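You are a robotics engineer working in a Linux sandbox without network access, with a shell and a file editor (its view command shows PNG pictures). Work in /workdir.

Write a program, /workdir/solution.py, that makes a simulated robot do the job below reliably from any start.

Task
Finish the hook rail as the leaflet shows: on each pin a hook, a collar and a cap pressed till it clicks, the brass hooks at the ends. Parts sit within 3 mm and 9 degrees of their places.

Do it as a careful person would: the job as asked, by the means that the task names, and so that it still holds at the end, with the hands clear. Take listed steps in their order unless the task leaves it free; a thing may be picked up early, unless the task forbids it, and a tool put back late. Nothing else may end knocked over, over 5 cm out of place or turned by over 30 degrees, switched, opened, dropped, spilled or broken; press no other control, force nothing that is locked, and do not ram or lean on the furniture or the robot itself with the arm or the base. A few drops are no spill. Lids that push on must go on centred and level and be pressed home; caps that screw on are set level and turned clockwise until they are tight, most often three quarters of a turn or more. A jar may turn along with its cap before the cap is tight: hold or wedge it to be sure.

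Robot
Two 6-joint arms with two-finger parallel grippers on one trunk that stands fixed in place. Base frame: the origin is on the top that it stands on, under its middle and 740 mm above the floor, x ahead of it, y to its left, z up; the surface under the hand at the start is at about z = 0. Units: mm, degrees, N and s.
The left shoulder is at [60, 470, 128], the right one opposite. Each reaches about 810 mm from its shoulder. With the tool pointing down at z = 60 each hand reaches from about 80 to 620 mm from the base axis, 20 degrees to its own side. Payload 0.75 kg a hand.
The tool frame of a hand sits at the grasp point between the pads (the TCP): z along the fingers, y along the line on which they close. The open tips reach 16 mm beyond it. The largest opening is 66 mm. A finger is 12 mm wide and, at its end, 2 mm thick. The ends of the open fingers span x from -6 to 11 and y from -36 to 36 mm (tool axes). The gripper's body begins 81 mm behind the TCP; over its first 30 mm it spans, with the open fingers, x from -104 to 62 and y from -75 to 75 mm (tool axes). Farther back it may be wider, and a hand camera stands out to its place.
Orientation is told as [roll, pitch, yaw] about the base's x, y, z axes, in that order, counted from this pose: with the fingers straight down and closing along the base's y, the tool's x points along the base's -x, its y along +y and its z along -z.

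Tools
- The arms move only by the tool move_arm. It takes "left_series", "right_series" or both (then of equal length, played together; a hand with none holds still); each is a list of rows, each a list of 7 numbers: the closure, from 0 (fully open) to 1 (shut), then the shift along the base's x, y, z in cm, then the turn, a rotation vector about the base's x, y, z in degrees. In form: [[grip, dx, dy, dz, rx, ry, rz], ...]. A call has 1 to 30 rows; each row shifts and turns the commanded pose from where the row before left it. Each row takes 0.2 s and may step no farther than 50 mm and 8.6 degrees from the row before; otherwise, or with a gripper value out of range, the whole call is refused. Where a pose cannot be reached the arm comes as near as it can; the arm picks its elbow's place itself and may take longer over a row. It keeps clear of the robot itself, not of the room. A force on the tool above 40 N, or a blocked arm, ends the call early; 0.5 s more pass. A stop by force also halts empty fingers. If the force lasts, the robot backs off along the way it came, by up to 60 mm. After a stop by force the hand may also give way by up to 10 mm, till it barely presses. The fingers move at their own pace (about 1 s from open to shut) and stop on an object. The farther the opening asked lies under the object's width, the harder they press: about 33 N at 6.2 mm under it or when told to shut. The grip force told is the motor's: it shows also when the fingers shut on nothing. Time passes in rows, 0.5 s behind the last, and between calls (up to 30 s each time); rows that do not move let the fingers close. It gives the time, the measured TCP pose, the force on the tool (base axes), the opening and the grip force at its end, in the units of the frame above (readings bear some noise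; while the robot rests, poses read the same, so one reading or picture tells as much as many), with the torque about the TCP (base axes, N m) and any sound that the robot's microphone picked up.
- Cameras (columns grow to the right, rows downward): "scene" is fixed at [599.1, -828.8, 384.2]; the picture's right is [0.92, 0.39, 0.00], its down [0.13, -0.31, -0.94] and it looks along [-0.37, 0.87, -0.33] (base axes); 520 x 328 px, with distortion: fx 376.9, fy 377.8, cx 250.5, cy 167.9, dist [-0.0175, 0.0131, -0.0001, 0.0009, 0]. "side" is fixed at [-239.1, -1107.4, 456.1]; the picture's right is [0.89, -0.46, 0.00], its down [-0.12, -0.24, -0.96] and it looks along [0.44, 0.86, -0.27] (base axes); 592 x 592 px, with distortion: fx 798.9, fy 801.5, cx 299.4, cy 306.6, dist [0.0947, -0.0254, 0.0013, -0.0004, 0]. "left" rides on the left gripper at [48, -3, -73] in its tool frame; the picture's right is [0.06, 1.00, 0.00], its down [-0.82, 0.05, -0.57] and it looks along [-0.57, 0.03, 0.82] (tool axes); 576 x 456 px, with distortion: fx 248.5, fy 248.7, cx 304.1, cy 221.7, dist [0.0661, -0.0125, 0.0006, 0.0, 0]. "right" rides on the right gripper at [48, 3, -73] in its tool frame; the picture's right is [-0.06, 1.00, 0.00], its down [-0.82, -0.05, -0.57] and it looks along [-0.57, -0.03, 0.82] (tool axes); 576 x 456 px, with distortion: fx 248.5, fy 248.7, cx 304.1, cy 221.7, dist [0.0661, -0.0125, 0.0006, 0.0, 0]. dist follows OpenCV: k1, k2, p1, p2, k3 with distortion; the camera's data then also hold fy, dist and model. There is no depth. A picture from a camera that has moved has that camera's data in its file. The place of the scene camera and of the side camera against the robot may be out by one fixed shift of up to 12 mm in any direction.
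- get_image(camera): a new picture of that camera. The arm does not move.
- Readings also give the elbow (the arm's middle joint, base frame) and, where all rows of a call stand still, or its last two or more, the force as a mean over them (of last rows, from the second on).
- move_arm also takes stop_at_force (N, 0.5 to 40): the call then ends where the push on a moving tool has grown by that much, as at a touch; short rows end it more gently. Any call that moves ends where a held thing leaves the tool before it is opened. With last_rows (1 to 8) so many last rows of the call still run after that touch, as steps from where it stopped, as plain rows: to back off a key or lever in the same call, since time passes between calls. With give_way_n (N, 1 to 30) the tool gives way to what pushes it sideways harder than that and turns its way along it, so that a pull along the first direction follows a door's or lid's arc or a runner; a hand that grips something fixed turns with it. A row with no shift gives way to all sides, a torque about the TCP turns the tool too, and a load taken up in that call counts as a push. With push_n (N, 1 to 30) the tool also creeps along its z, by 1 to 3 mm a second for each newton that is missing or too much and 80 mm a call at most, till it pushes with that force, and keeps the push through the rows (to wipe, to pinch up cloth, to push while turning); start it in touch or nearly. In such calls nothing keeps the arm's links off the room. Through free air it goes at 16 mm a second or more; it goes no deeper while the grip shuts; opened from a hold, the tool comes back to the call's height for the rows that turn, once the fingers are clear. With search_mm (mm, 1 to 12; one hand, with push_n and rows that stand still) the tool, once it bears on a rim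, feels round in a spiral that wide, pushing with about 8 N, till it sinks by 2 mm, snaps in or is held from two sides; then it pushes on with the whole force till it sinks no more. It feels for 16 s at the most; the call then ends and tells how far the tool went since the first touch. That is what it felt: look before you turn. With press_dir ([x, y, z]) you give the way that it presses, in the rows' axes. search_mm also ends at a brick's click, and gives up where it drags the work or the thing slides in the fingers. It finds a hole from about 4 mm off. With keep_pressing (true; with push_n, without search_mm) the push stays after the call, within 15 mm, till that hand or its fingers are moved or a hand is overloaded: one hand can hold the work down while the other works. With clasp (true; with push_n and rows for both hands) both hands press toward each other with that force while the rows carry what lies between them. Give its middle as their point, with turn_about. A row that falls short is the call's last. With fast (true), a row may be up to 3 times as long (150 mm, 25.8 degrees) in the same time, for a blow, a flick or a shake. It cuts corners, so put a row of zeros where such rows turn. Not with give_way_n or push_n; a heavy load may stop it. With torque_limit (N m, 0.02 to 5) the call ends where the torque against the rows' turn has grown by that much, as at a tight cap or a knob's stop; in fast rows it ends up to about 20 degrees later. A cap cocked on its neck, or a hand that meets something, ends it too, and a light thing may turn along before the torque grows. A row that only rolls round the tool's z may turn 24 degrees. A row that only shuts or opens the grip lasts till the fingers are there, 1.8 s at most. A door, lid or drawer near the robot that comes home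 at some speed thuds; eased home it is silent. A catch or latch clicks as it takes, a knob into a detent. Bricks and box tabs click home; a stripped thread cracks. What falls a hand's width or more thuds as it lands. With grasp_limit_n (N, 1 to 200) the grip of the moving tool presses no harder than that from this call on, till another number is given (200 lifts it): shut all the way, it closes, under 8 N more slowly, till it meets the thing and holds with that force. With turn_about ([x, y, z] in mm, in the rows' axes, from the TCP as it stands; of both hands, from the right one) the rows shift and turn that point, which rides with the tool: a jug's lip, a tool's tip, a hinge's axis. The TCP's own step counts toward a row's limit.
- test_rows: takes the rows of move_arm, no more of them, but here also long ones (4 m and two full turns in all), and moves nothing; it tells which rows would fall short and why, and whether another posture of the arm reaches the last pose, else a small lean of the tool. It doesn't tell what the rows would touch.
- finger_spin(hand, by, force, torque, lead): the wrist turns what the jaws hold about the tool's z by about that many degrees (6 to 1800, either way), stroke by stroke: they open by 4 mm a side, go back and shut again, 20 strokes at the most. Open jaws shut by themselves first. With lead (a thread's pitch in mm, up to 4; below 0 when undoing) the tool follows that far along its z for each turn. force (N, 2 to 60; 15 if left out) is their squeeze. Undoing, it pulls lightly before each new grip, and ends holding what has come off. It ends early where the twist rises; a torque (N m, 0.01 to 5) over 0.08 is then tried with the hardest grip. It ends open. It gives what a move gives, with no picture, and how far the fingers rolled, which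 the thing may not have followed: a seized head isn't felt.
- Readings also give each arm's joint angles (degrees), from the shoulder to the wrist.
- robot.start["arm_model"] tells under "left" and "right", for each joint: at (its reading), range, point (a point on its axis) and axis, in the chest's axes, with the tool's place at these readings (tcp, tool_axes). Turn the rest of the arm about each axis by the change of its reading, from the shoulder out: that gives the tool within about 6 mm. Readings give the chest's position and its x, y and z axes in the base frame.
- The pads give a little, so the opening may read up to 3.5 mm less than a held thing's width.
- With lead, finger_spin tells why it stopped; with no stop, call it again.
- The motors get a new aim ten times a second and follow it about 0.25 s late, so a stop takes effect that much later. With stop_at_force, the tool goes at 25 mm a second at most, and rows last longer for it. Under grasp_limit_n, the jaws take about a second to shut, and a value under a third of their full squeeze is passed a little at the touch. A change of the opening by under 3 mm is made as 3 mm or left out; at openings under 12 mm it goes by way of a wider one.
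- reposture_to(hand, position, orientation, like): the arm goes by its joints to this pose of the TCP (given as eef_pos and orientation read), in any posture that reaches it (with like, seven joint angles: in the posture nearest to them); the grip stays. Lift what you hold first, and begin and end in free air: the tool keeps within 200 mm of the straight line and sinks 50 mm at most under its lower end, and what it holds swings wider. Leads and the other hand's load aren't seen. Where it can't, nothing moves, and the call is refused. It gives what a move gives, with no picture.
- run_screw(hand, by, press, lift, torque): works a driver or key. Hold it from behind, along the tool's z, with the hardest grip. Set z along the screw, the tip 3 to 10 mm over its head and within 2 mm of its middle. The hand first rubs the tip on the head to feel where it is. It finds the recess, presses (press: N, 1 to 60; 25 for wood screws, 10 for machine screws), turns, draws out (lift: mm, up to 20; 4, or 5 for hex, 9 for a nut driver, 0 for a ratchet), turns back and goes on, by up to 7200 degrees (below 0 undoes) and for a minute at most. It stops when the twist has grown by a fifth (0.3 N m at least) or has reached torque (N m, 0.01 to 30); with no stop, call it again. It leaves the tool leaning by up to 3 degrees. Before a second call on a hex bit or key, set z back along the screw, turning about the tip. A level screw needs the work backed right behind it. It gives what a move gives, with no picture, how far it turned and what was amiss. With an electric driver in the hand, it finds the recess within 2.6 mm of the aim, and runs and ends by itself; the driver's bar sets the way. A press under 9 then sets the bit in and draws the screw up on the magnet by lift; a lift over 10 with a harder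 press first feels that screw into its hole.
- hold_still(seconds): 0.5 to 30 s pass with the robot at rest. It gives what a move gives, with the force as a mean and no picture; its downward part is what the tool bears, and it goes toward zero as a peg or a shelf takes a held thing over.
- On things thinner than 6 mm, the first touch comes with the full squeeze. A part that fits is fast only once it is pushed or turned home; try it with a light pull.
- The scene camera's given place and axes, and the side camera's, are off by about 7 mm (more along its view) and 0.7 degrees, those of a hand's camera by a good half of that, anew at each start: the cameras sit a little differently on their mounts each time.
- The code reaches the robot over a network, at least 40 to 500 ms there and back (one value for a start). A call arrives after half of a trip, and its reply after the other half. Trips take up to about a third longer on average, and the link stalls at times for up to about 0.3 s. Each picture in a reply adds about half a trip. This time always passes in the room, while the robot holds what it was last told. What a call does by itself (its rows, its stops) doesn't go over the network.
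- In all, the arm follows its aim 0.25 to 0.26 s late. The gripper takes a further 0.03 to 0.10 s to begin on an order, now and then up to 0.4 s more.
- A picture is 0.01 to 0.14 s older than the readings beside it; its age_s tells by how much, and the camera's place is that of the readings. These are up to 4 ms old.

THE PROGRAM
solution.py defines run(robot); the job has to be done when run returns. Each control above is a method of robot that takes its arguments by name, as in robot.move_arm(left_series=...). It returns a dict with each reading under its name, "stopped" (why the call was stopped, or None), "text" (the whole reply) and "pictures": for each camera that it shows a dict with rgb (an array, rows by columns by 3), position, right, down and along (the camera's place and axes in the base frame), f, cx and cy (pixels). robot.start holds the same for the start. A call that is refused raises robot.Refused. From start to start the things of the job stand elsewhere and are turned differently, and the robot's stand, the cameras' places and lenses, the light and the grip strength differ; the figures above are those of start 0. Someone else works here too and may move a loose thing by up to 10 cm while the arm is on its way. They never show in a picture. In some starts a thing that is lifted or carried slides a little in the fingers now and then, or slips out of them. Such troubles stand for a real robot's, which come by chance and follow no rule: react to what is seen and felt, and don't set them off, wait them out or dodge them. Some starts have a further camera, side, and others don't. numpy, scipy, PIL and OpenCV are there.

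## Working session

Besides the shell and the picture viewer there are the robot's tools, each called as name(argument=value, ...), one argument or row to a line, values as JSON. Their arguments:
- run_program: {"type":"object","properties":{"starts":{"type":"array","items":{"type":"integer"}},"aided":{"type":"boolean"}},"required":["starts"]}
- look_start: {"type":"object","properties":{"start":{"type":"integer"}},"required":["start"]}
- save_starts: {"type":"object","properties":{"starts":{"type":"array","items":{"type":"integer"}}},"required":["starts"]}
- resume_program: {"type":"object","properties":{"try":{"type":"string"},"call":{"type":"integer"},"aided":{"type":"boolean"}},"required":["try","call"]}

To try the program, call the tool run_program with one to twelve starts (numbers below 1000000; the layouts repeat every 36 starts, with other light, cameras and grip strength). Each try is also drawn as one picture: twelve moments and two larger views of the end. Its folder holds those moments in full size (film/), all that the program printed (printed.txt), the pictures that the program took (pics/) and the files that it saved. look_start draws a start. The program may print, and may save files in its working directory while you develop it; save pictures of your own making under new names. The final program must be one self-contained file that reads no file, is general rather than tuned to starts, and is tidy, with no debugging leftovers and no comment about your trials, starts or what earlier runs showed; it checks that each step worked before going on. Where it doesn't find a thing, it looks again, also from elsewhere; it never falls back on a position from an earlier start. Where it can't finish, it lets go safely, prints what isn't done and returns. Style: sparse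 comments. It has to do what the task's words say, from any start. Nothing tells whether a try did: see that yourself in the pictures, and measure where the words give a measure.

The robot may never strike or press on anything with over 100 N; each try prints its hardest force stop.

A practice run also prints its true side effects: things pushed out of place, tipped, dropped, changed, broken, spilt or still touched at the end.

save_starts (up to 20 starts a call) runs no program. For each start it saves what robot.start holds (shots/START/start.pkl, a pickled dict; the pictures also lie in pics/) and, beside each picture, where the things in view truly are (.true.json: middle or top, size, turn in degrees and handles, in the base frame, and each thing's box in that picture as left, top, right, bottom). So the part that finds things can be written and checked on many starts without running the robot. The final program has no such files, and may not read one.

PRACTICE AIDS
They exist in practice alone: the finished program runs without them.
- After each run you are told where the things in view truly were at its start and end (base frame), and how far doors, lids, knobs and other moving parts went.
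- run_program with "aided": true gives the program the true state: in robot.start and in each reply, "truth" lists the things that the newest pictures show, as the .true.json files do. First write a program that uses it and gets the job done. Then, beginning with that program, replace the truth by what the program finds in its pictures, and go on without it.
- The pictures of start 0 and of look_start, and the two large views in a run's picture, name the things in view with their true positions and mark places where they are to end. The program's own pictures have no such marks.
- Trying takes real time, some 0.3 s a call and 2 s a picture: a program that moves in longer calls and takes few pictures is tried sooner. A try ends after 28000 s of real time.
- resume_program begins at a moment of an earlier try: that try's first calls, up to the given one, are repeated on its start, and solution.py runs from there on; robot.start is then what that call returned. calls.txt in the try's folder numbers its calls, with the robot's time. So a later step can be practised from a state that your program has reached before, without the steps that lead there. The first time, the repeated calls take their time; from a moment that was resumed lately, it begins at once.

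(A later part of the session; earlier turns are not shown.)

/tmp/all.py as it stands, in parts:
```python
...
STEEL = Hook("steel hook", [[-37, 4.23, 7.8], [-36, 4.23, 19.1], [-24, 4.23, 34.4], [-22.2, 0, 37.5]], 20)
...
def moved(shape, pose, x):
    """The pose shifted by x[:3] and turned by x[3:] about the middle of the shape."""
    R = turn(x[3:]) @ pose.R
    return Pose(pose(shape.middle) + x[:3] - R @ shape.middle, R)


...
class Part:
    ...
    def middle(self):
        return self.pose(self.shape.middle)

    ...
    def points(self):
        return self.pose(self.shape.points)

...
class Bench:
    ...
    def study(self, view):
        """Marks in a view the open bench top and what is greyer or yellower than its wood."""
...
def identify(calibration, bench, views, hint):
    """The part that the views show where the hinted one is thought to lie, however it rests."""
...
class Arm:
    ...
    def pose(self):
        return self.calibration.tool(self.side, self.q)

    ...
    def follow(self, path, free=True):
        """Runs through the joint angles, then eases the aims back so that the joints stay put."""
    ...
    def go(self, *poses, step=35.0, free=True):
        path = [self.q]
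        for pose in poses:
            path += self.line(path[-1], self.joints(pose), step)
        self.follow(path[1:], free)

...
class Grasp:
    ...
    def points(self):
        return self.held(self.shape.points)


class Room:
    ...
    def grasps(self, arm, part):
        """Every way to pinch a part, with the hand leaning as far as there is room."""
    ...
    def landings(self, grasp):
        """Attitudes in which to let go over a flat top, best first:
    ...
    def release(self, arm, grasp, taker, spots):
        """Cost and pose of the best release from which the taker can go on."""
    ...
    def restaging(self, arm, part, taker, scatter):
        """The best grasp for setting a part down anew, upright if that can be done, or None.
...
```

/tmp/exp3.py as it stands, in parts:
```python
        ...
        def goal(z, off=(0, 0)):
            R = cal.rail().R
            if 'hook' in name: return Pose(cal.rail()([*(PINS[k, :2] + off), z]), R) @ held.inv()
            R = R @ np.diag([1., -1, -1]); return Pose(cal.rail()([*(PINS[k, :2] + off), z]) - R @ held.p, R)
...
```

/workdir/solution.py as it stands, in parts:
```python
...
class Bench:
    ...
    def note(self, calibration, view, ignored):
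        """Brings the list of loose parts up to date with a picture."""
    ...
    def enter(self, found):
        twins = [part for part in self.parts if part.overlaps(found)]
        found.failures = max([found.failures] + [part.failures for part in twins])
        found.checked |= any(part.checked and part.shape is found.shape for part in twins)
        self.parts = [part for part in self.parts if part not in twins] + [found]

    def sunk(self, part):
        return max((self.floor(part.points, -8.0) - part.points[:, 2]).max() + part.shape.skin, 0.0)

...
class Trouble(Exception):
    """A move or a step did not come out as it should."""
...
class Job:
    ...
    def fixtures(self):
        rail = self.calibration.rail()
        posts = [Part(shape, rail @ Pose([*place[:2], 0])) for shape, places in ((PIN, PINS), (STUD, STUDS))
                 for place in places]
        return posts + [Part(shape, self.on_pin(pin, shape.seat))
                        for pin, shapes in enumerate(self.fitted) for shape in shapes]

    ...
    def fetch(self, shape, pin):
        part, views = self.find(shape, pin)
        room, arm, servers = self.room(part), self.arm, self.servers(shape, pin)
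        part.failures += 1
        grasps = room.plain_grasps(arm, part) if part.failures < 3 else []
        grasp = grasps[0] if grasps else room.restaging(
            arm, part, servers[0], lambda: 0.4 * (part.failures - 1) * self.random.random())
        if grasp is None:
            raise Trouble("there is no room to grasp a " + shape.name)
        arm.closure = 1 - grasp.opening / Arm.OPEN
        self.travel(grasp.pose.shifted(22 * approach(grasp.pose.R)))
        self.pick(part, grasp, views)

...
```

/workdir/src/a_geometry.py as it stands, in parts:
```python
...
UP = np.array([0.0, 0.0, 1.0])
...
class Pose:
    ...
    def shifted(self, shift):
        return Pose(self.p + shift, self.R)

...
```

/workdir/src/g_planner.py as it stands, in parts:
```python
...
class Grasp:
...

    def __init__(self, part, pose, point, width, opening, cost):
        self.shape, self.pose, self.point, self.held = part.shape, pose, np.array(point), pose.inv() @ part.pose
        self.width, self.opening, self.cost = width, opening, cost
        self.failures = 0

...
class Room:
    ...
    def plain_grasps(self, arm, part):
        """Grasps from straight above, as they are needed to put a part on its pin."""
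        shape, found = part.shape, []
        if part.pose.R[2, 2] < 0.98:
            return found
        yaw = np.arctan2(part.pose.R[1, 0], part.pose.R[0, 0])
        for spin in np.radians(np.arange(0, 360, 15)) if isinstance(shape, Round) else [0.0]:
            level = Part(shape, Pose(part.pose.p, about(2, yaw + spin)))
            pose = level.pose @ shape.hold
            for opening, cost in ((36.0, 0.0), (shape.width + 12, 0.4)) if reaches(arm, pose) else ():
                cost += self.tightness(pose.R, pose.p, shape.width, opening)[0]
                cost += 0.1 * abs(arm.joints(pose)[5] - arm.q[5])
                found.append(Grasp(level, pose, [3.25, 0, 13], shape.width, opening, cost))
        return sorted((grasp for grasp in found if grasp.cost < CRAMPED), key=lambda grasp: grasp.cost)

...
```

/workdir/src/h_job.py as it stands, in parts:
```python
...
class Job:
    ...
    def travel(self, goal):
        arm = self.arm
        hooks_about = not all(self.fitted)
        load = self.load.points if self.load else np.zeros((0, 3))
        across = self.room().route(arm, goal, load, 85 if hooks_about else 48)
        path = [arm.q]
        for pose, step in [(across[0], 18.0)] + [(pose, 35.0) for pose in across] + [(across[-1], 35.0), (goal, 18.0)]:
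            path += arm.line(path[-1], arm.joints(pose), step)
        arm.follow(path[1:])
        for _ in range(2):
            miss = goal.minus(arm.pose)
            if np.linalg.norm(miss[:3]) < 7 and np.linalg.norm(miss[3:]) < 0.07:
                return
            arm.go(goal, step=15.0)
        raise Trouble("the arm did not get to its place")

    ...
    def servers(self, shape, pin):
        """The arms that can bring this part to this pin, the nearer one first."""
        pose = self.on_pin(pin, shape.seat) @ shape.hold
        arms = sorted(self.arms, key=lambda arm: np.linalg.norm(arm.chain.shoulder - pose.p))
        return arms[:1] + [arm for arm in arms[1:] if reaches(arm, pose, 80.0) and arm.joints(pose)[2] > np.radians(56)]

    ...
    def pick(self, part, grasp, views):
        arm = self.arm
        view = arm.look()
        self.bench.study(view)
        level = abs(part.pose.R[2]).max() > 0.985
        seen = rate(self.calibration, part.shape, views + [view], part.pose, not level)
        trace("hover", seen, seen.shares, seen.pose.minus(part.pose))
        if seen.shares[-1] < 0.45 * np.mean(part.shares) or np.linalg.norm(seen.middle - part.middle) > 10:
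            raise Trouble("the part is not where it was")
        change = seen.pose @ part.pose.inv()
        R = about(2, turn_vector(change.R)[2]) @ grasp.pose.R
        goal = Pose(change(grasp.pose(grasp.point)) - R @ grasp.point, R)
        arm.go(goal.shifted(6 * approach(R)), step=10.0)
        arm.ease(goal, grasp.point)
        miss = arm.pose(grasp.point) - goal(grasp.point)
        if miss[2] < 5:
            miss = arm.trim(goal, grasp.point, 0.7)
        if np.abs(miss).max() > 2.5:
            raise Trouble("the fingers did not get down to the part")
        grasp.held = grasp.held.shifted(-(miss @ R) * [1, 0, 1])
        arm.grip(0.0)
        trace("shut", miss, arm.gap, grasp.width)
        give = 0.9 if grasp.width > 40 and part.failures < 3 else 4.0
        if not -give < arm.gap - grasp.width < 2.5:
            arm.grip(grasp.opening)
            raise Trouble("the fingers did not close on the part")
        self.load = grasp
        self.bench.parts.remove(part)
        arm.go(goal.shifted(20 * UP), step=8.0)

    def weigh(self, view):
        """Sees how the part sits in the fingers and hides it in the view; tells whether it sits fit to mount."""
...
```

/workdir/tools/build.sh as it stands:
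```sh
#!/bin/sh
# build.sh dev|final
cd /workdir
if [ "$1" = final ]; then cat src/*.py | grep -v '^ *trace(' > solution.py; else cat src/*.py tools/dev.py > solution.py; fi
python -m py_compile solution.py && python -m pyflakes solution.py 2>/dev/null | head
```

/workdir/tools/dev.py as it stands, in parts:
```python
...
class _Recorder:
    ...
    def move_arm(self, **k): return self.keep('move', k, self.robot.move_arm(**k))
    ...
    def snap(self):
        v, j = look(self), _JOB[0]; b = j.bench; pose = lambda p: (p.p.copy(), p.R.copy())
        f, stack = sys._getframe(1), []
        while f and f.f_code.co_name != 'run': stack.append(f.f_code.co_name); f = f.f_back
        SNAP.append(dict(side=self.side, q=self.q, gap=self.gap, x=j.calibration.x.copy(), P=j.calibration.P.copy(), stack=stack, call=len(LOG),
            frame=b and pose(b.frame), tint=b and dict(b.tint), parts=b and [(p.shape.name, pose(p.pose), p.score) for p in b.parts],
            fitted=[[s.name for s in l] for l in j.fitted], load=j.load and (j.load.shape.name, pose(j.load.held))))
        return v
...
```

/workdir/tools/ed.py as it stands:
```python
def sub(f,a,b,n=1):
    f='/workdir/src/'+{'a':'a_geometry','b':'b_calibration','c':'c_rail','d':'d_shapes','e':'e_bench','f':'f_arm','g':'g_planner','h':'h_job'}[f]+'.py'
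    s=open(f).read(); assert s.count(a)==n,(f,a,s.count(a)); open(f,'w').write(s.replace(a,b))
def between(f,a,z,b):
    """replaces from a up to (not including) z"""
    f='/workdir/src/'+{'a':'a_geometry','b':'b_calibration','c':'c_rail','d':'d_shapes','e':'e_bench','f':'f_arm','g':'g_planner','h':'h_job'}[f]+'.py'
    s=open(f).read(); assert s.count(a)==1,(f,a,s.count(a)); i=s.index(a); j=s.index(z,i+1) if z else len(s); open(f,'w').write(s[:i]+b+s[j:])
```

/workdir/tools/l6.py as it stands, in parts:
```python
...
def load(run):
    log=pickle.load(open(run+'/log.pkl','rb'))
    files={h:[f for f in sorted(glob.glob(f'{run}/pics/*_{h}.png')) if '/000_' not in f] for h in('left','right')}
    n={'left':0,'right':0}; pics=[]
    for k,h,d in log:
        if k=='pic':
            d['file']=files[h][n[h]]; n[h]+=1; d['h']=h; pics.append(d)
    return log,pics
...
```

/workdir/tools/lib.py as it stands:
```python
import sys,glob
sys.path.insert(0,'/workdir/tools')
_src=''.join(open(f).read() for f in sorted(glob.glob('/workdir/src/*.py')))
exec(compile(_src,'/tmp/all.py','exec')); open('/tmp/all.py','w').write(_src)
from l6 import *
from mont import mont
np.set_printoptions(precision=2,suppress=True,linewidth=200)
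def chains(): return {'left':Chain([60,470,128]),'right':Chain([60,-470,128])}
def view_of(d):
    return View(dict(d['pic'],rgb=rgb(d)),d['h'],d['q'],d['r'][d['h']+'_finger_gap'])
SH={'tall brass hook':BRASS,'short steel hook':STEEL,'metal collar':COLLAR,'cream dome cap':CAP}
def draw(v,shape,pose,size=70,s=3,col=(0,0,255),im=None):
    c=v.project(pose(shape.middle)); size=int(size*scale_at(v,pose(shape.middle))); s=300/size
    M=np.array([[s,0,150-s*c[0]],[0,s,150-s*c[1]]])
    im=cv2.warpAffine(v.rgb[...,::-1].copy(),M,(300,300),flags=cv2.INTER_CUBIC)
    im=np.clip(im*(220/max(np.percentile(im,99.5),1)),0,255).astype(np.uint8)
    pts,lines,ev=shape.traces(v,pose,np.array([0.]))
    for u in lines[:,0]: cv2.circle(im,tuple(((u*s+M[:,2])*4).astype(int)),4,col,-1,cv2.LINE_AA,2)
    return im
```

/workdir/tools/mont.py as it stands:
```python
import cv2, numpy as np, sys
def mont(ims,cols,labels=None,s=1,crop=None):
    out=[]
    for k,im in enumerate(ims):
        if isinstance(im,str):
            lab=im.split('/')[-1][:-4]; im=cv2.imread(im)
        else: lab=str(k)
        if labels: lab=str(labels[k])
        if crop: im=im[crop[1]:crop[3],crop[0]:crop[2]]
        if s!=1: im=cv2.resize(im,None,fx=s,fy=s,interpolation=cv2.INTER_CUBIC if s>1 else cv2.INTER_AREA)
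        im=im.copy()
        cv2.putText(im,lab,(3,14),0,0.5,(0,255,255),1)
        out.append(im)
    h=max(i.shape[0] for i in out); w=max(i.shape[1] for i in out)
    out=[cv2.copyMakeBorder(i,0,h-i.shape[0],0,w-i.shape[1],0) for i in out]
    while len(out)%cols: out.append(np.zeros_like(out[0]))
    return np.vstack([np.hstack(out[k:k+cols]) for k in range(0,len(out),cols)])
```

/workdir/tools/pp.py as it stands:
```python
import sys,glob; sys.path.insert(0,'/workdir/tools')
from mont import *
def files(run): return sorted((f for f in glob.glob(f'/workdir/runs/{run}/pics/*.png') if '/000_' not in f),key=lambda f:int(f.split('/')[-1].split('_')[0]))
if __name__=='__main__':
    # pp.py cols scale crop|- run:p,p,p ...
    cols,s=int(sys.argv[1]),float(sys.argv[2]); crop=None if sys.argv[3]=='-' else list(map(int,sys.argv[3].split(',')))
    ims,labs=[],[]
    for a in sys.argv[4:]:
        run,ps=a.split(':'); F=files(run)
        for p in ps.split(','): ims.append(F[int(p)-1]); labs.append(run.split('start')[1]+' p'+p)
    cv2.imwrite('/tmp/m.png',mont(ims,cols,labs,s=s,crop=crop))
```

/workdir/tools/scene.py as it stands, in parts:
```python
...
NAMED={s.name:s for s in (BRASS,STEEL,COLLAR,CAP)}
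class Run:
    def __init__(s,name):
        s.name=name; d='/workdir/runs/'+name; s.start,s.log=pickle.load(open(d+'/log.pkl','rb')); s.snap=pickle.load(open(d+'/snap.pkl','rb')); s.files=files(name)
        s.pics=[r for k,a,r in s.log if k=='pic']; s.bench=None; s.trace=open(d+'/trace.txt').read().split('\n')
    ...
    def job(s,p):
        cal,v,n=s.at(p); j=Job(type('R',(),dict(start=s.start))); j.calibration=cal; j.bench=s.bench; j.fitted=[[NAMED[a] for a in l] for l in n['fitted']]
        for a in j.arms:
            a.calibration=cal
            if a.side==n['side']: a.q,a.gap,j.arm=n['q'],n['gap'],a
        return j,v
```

View /tmp/m.png

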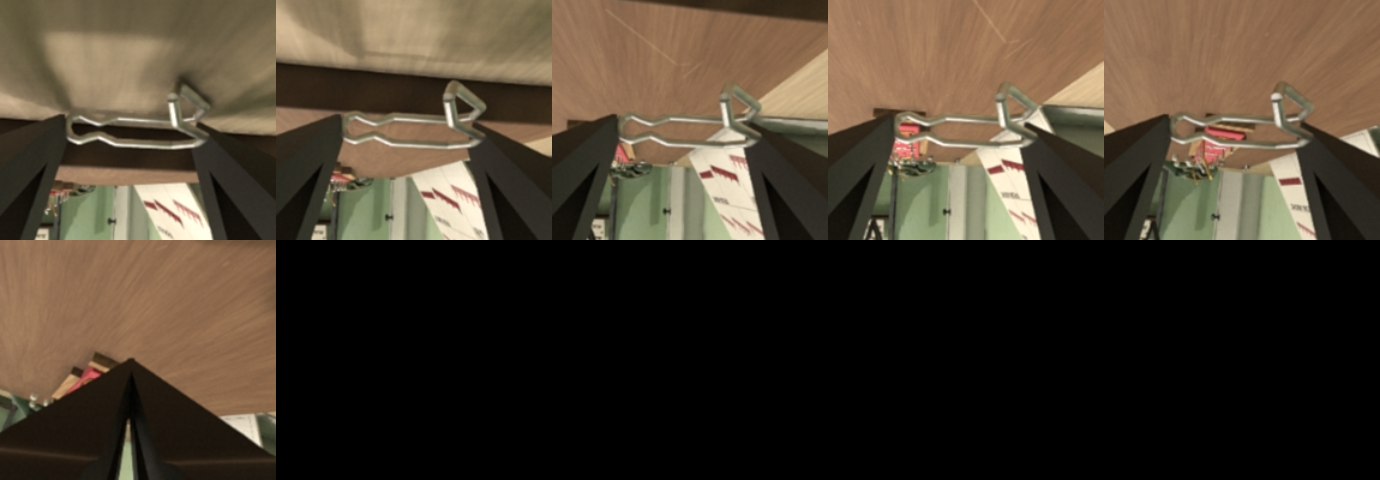

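View /workdir/runs/022_start18/film.png

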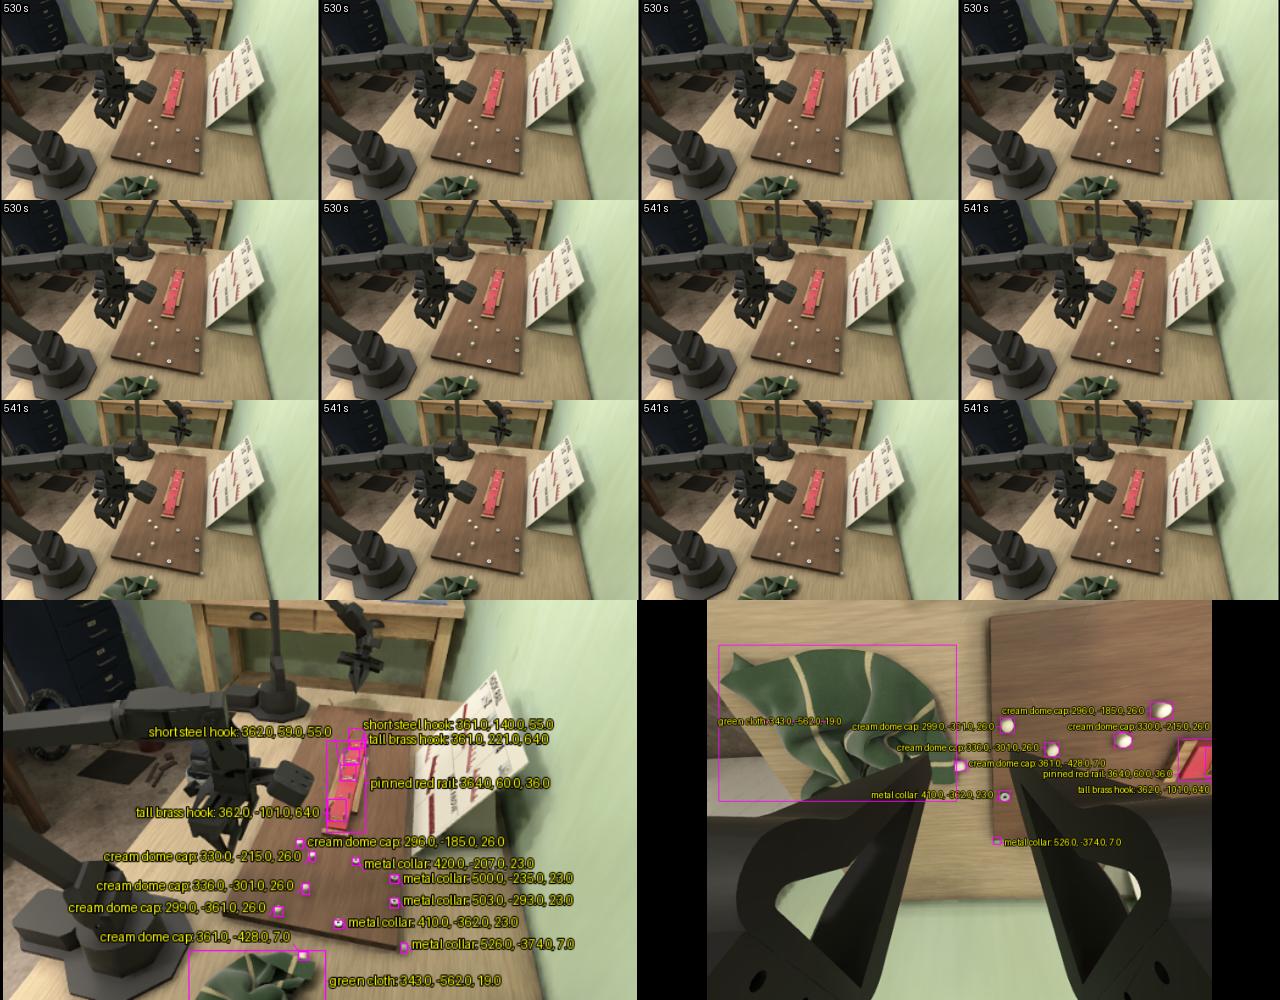

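```bash
cd /workdir; python - <<'E'
import pickle
st,LOG=pickle.load(open('/workdir/runs/015_start18/log.pkl','rb'))
c=[[[float(v) for v in row] for row in a['left_series']] for kind,a,r in LOG[212:215]]
slow=[[r[0]]+[v/3 for v in r[1:]] for r in c[2] for _ in range(3)]
calls=c[:2]+[slow[k:k+25] for k in range(0,75,25)]
open('/workdir/solution.py','w').write(f'''
CALLS={calls!r}
def run(robot):
    for k,rows in enumerate(CALLS):
        r=robot.move_arm(left_series=rows)
        print(k,r["time_s"],r["left_finger_gap"],r["left_eef_pos"],r["left_orientation"],r["stopped"])
        if r["stopped"]: break
''')
E
```

```text
(no output)
```

resume_program(
  try="015_start18",
  call=212,
  aided=true,
)

```text
start 18: the program ran to its end; ended at 552 s after 5 calls; force stops 0; side effects: hr hook1 is still touched; picture: runs/023_start18/film.png
truly, at the start (base frame, mm): tall brass hook middle [309.0, 410.0, 47.0], turned -90.0 degrees; metal collar middle [500.0, -235.0, 23.0], turned 88.0 degrees; short steel hook middle [437.0, 537.0, 6.0], turned 139.0 degrees; metal collar middle [503.0, -293.0, 23.0], turned -10.0 degrees; short steel hook middle [486.0, 390.0, 38.0], turned 43.0 degrees; metal collar middle [526.0, -374.0, 7.0], turned 96.0 degrees; short steel hook middle [541.0, 315.0, 20.0], turned -91.0 degrees; metal collar middle [420.0, -207.0, 23.0], turned -123.0 degrees; tall brass hook middle [309.0, 340.0, 47.0], turned -90.0 degrees; metal collar middle [410.0, -362.0, 23.0], turned 19.0 degrees; cream dome cap middle [330.0, -215.0, 26.0], turned 75.0 degrees; cream dome cap middle [336.0, -301.0, 26.0], turned 15.0 degrees; cream dome cap middle [361.0, -428.0, 7.0], turned 14.0 degrees; cream dome cap middle [296.0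, -185.0, 26.0], turned 54.0 degrees; cream dome cap middle [299.0, -361.0, 26.0], turned -93.0 degrees; pinned red rail middle [365.0, 60.0, 36.0], turned -90.0 degrees
truly, at the end (base frame, mm): tall brass hook middle [361.0, 221.0, 64.0], turned -90.0 degrees; metal collar middle [500.0, -235.0, 23.0], turned 88.0 degrees; short steel hook middle [278.0, 281.0, 99.0], turned -156.0 degrees; metal collar middle [503.0, -293.0, 23.0], turned -10.0 degrees; short steel hook middle [362.0, 59.0, 55.0], turned -91.0 degrees; metal collar middle [526.0, -374.0, 7.0], turned 96.0 degrees; short steel hook middle [361.0, 140.0, 55.0], turned -90.0 degrees; metal collar middle [420.0, -207.0, 23.0], turned -123.0 degrees; tall brass hook middle [362.0, -101.0, 64.0], turned -90.0 degrees; metal collar middle [410.0, -362.0, 23.0], turned 19.0 degrees; cream dome cap middle [330.0, -215.0, 26.0], turned 75.0 degrees; cream dome cap middle [336.0, -301.0, 26.0], turned 15.0 degrees; cream dome cap middle [361.0, -428.0, 7.0], turned 14.0 degrees; cream dome cap middle [296.0, -185.0, 26.0], turned 54.0 degrees; cream dome cap middle [299.0, -361.0, 26.0], turned -93.0 degrees; pinned red rail middle [364.0, 60.0, 36.0], turned -90.0 degrees
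0 532.6 42.7 [432.0, 523.5, 16.2] [1.7, -48.2, -88.7] None
1 534.5 42.7 [430.8, 522.8, 36.5] [2.0, -48.2, -89.0] None
2 540.1 42.7 [327.7, 523.3, 97.4] [-0.9, -47.7, -86.3] None
3 545.8 42.7 [309.5, 402.3, 97.5] [-30.7, -22.7, -39.1] None
4 551.4 42.7 [291.3, 280.9, 96.2] [-30.6, 1.6, -4.2] None
```

```bash
cd /workdir; cp tools/solution_v21.py solution.py; cat tools/scene.py | head -40
```

```text
import sys,pickle; sys.path.insert(0,'/workdir/tools')
from lib import *
from pp import files
NAMED={s.name:s for s in (BRASS,STEEL,COLLAR,CAP)}
class Run:
    def __init__(s,name):
        s.name=name; d='/workdir/runs/'+name; s.start,s.log=pickle.load(open(d+'/log.pkl','rb')); s.snap=pickle.load(open(d+'/snap.pkl','rb')); s.files=files(name)
        s.pics=[r for k,a,r in s.log if k=='pic']; s.bench=None; s.trace=open(d+'/trace.txt').read().split('\n')
    def where(s,*names): return [p+1 for p,n in enumerate(s.snap) if n['stack'][0] in names or n['stack'][0]=='look_round' and n['stack'][1] in names]
    def truth(s,p): return [t for t in s.pics[p-1].get('truth') or [] if t['name'] in SH]
    def at(s,p):
        n=s.snap[p-1]; cal=Calibration(chains()); cal.x,cal.P=n['x'].copy(),n['P'].copy()
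        v=View(dict(s.pics[p-1]['pictures'][n['side']],rgb=cv2.imread(s.files[p-1])[...,::-1].copy()),n['side'],n['q'],n['gap']); cal.place(v)
        if n['frame']:
            if s.bench is None: s.bench=Bench(Pose(*n['frame']).shifted([0,0,RAIL_TOP]),[c.shoulder for c in cal.chains.values()])
            s.bench.tint=dict(n['tint']); s.bench.parts=[Part(NAMED[a],Pose(*b),c) for a,b,c in n['parts']]
        return cal,v,n
    def job(s,p):
        cal,v,n=s.at(p); j=Job(type('R',(),dict(start=s.start))); j.calibration=cal; j.bench=s.bench; j.fitted=[[NAMED[a] for a in l] for l in n['fitted']]
        for a in j.arms:
            a.calibration=cal
            if a.side==n['side']: a.q,a.gap,j.arm=n['q'],n['gap'],a
        return j,v
```

```bash
cd /workdir; export OMP_NUM_THREADS=1; python - <<'E'
import sys; sys.path.insert(0,'tools')
from ed import *
sub('g','''    def __init__(self, part, pose, point, width, opening, cost):
''','''    def __init__(self, part, pose, point, width, opening, cost, firm=False):
''')
sub('g','''        self.width, self.opening, self.cost = width, opening, cost
''','''        self.width, self.opening, self.cost, self.firm = width, opening, cost, firm
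''')
sub('g','''shape.width, opening, cost))
        return sorted''','''shape.width, opening, cost, firm=True))
        return sorted''')
sub('h','''        arm.follow(path[1:])
        for _ in range(2):
''','''        shares = (1 / 3, 2 / 3, 1) if self.load and not self.load.firm else (1,)
        arm.follow([a + (b - a) * share for a, b in zip(path, path[1:]) for share in shares])
        for _ in range(2):
''')
sub('h','''        arm.go(goal.shifted(20 * UP), step=8.0)

    def weigh''','''        arm.go(goal.shifted(20 * UP), step=8.0 if grasp.firm else 3.0)

    def weigh''')
E
tools/build.sh dev
cat > /tmp/q.py <<'E'
import sys,time; sys.path.insert(0,'/workdir/tools')
from scene import *
R=Run('015_start35'); views=[]
for pp in (43,44):
    j,v=R.job(pp); j.bench.study(v); views.append(v)
part=identify(j.calibration,j.bench,views,Part(STEEL,Pose(np.array([388,519,6.])-STEEL.middle)))
print(part.score,part.middle,part.pose.R.round(2))
room=j.room(part); arm=j.arm; taker=j.servers(STEEL,1)[0]; print(arm.side,taker.side)
G=room.grasps(arm,part); print(len(G))
spots=room.spots(taker)
O=[]
for g in G:
    L=room.landings(g)
    if L: O.append((g.cost+L[0][0],g,L))
O.sort(key=lambda o:o[0])
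for k,(c,g,L) in enumerate(O[:60]):
    if k<6 or k%6==0:
        t=time.time(); r=room.release(arm,g,taker,spots)[0]
        print(k,round(c,2),g.width,g.point,round(np.degrees(np.arccos(-g.pose.R[2,2]))),[(round(l[0],1),round(np.degrees(np.arccos(-l[1][2,2]))),bool(l[3])) for l in L],r,round(time.time()-t,2))
print(len(O),sum(not o[2][0][3] for o in O),[k for k,o in enumerate(O) if not o[2][0][3]][:3])
E
python /tmp/q.py
```

```text
0.5270399075013206 [384.89 521.57   6.66] [[-0.96 -0.01 -0.27]
 [-0.27 -0.    0.96]
 [-0.01  1.   -0.  ]]
left right
0
0 0 []
```

```bash
cd /workdir; export OMP_NUM_THREADS=1; cat >> /tmp/q.py <<'E'
print([(p.shape.name,round(p.rank,2),p.middle.round()) for p in room.parts if p.middle[1]>400])
print(part.points.min(0),part.points.max(0))
for tw in (5,-5,10,-10):
    o=Part(part.shape, moved(part.shape, part.pose, np.r_[0, 0, 0, np.radians(tw) * UP])); G=room.grasps(arm,o); print(tw,len(G),[(g.width,round(g.cost,1)) for g in G[:5]])
print(room.restaging(arm,part,taker,lambda:0))
for dz in (0,0.5,1):
  for dx in (-2,0,2):
    print(dz,dx,[ (len(G:=room.grasps(arm,Part(STEEL,part.pose.shifted([dx,dy,dz])))),sorted({g.width for g in G})) for dy in (-2,0,2)])
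E
python /tmp/q.py; python tools/pp.py 3 1 - 015_start35:43,44,46
```

```text
0.5270399075013206 [384.89 521.57   6.66] [[-0.96 -0.01 -0.27]
 [-0.27 -0.    0.96]
 [-0.01  1.   -0.  ]]
left right
0
0 0 []
[('steel hook', np.float64(0.63), array([407., 546.,   5.]))]
[370.26 498.91   2.39] [407.31 540.39  11.14]
5 0 []
-5 0 []
10 0 []
-10 0 []
None
0 -2 [(0, []), (0, []), (0, [])]
0 0 [(0, []), (0, []), (0, [])]
0 2 [(0, []), (0, []), (0, [])]
0.5 -2 [(0, []), (0, []), (0, [])]
0.5 0 [(0, []), (0, []), (0, [])]
0.5 2 [(0, []), (0, []), (0, [])]
1 -2 [(0, []), (0, []), (0, [])]
1 0 [(0, []), (0, []), (0, [])]
1 2 [(0, []), (0, []), (0, [])]
```

```bash
cd /workdir; export OMP_NUM_THREADS=1; python - <<'E'
import sys; sys.path.insert(0,'/workdir/tools')
from scene import *
R=Run('015_start35')
last=None
for p,n in enumerate(R.snap[:48],1):
    L=[(a[:5],round(c,2),Part(NAMED[a],Pose(*b)).middle.round().tolist(),round(np.degrees(np.arctan2(b[1][1,0],b[1][0,0]))),round(np.degrees(np.arccos(b[1][2,2])))) for a,b,c in n['parts'] or [] if b[0][1]>470]
    if L!=last: print(p,n['stack'][:3],L)
    last=L
E
```

```text
1 ['calibrate', 'work'] []
13 ['look_round', 'survey', 'work'] [('steel', np.float64(0.51), [407.0, 546.0, 5.0], 15, 90), ('steel', np.float64(0.66), [384.0, 525.0, 5.0], -165, 91)]
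44 ['look_round', 'inspect', 'find'] [('steel', np.float64(0.51), [407.0, 546.0, 5.0], 15, 90), ('steel', np.float64(0.55), [384.0, 521.0, 5.0], -165, 91)]
45 ['look_round', 'inspect', 'find'] [('steel', np.float64(0.51), [407.0, 546.0, 5.0], 15, 90), ('brass', np.float64(0.3), [318.0, 502.0, 46.0], -7, 0), ('steel', np.float64(0.53), [385.0, 522.0, 7.0], -164, 90)]
46 ['look_round', 'inspect', 'find'] [('steel', np.float64(0.51), [407.0, 546.0, 5.0], 15, 90), ('brass', np.float64(0.3), [318.0, 502.0, 46.0], -7, 0), ('steel', np.float64(0.46), [384.0, 517.0, 5.0], 141, 90)]
47 ['pick', 'fetch', 'fit'] [('brass', np.float64(0.3), [318.0, 502.0, 46.0], -7, 0), ('steel', np.float64(0.52), [385.0, 522.0, 6.0], -164, 91)]
48 ['put_down', 'fit', 'work'] [('brass', np.float64(0.3), [318.0, 502.0, 46.0], -7, 0)]
```

View /tmp/m.png

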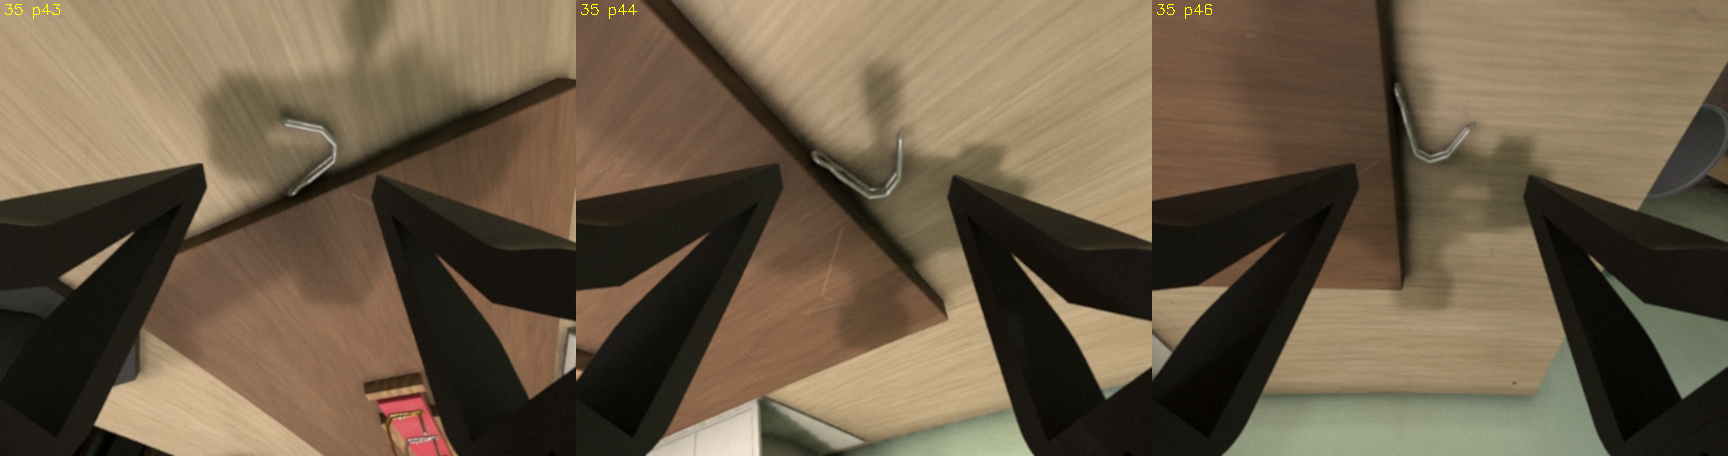

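```bash
cd /workdir; export OMP_NUM_THREADS=1; python - <<'E'
import sys; sys.path.insert(0,'tools')
from ed import *
sub('h','''        if grasp is None:
            raise Trouble("there is no room to grasp a " + shape.name)
''','''        if grasp is None:
            self.bench.doubt(part.middle)
            raise Trouble("there is no room to grasp it")
''')
sub('e','''    def sunk(self, part):
''','''    def doubt(self, place):
        """Forgets the unchecked parts round a place, so that the next pictures find them anew."""
        self.parts = [part for part in self.parts if part.checked or np.linalg.norm(part.middle - place) > 45]

    def sunk(self, part):
''')
E
tools/build.sh dev
python - <<'E'
import sys; sys.path.insert(0,'/workdir/tools')
from scene import *
R=Run('015_start35'); views=[]
for pp in (43,44):
    j,v=R.job(pp); j.bench.study(v); views.append(v)
part=identify(j.calibration,j.bench,views,Part(STEEL,Pose(np.array([388,519,6.])-STEEL.middle)))
part.checked=True; j.bench.enter(part); j.bench.doubt(part.middle)
for v in views: j.bench.note(j.calibration,v,j.fixtures())
print([(p.shape.name,round(p.rank,2),p.middle.round()) for p in j.bench.parts if p.middle[1]>400])
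g=j.room(part).restaging(j.arm,part,j.arms[1],lambda:0); print(g.width,g.firm,g.cost)
E
tools/build.sh final; awk 'length>120' solution.py; diff tools/solution_v21.py solution.py
```

```text
[('steel hook', np.float64(0.81), array([385., 521.,   6.])), ('brass hook', np.float64(0.38), array([318., 502.,  46.]))]
2.2 False 0.7094433133901108
824a825,828
>     def doubt(self, place):
>         """Forgets the unchecked parts round a place, so that the next pictures find them anew."""
>         self.parts = [part for part in self.parts if part.checked or np.linalg.norm(part.middle - place) > 45]
> 
1222c1226
<     def __init__(self, part, pose, point, width, opening, cost):
---
>     def __init__(self, part, pose, point, width, opening, cost, firm=False):
1224c1228
<         self.width, self.opening, self.cost = width, opening, cost
---
>         self.width, self.opening, self.cost, self.firm = width, opening, cost, firm
1268c1272
<                 found.append(Grasp(level, pose, [3.25, 0, 13], shape.width, opening, cost))
---
>                 found.append(Grasp(level, pose, [3.25, 0, 13], shape.width, opening, cost, firm=True))
1465c1469,1470
<         arm.follow(path[1:])
---
>         shares = (1 / 3, 2 / 3, 1) if self.load and not self.load.firm else (1,)
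>         arm.follow([a + (b - a) * share for a, b in zip(path, path[1:]) for share in shares])
1612c1617,1618
<             raise Trouble("there is no room to grasp a " + shape.name)
---
>             self.bench.doubt(part.middle)
>             raise Trouble("there is no room to grasp it")
1643c1649
<         arm.go(goal.shifted(20 * UP), step=8.0)
---
>         arm.go(goal.shifted(20 * UP), step=8.0 if grasp.firm else 3.0)
```

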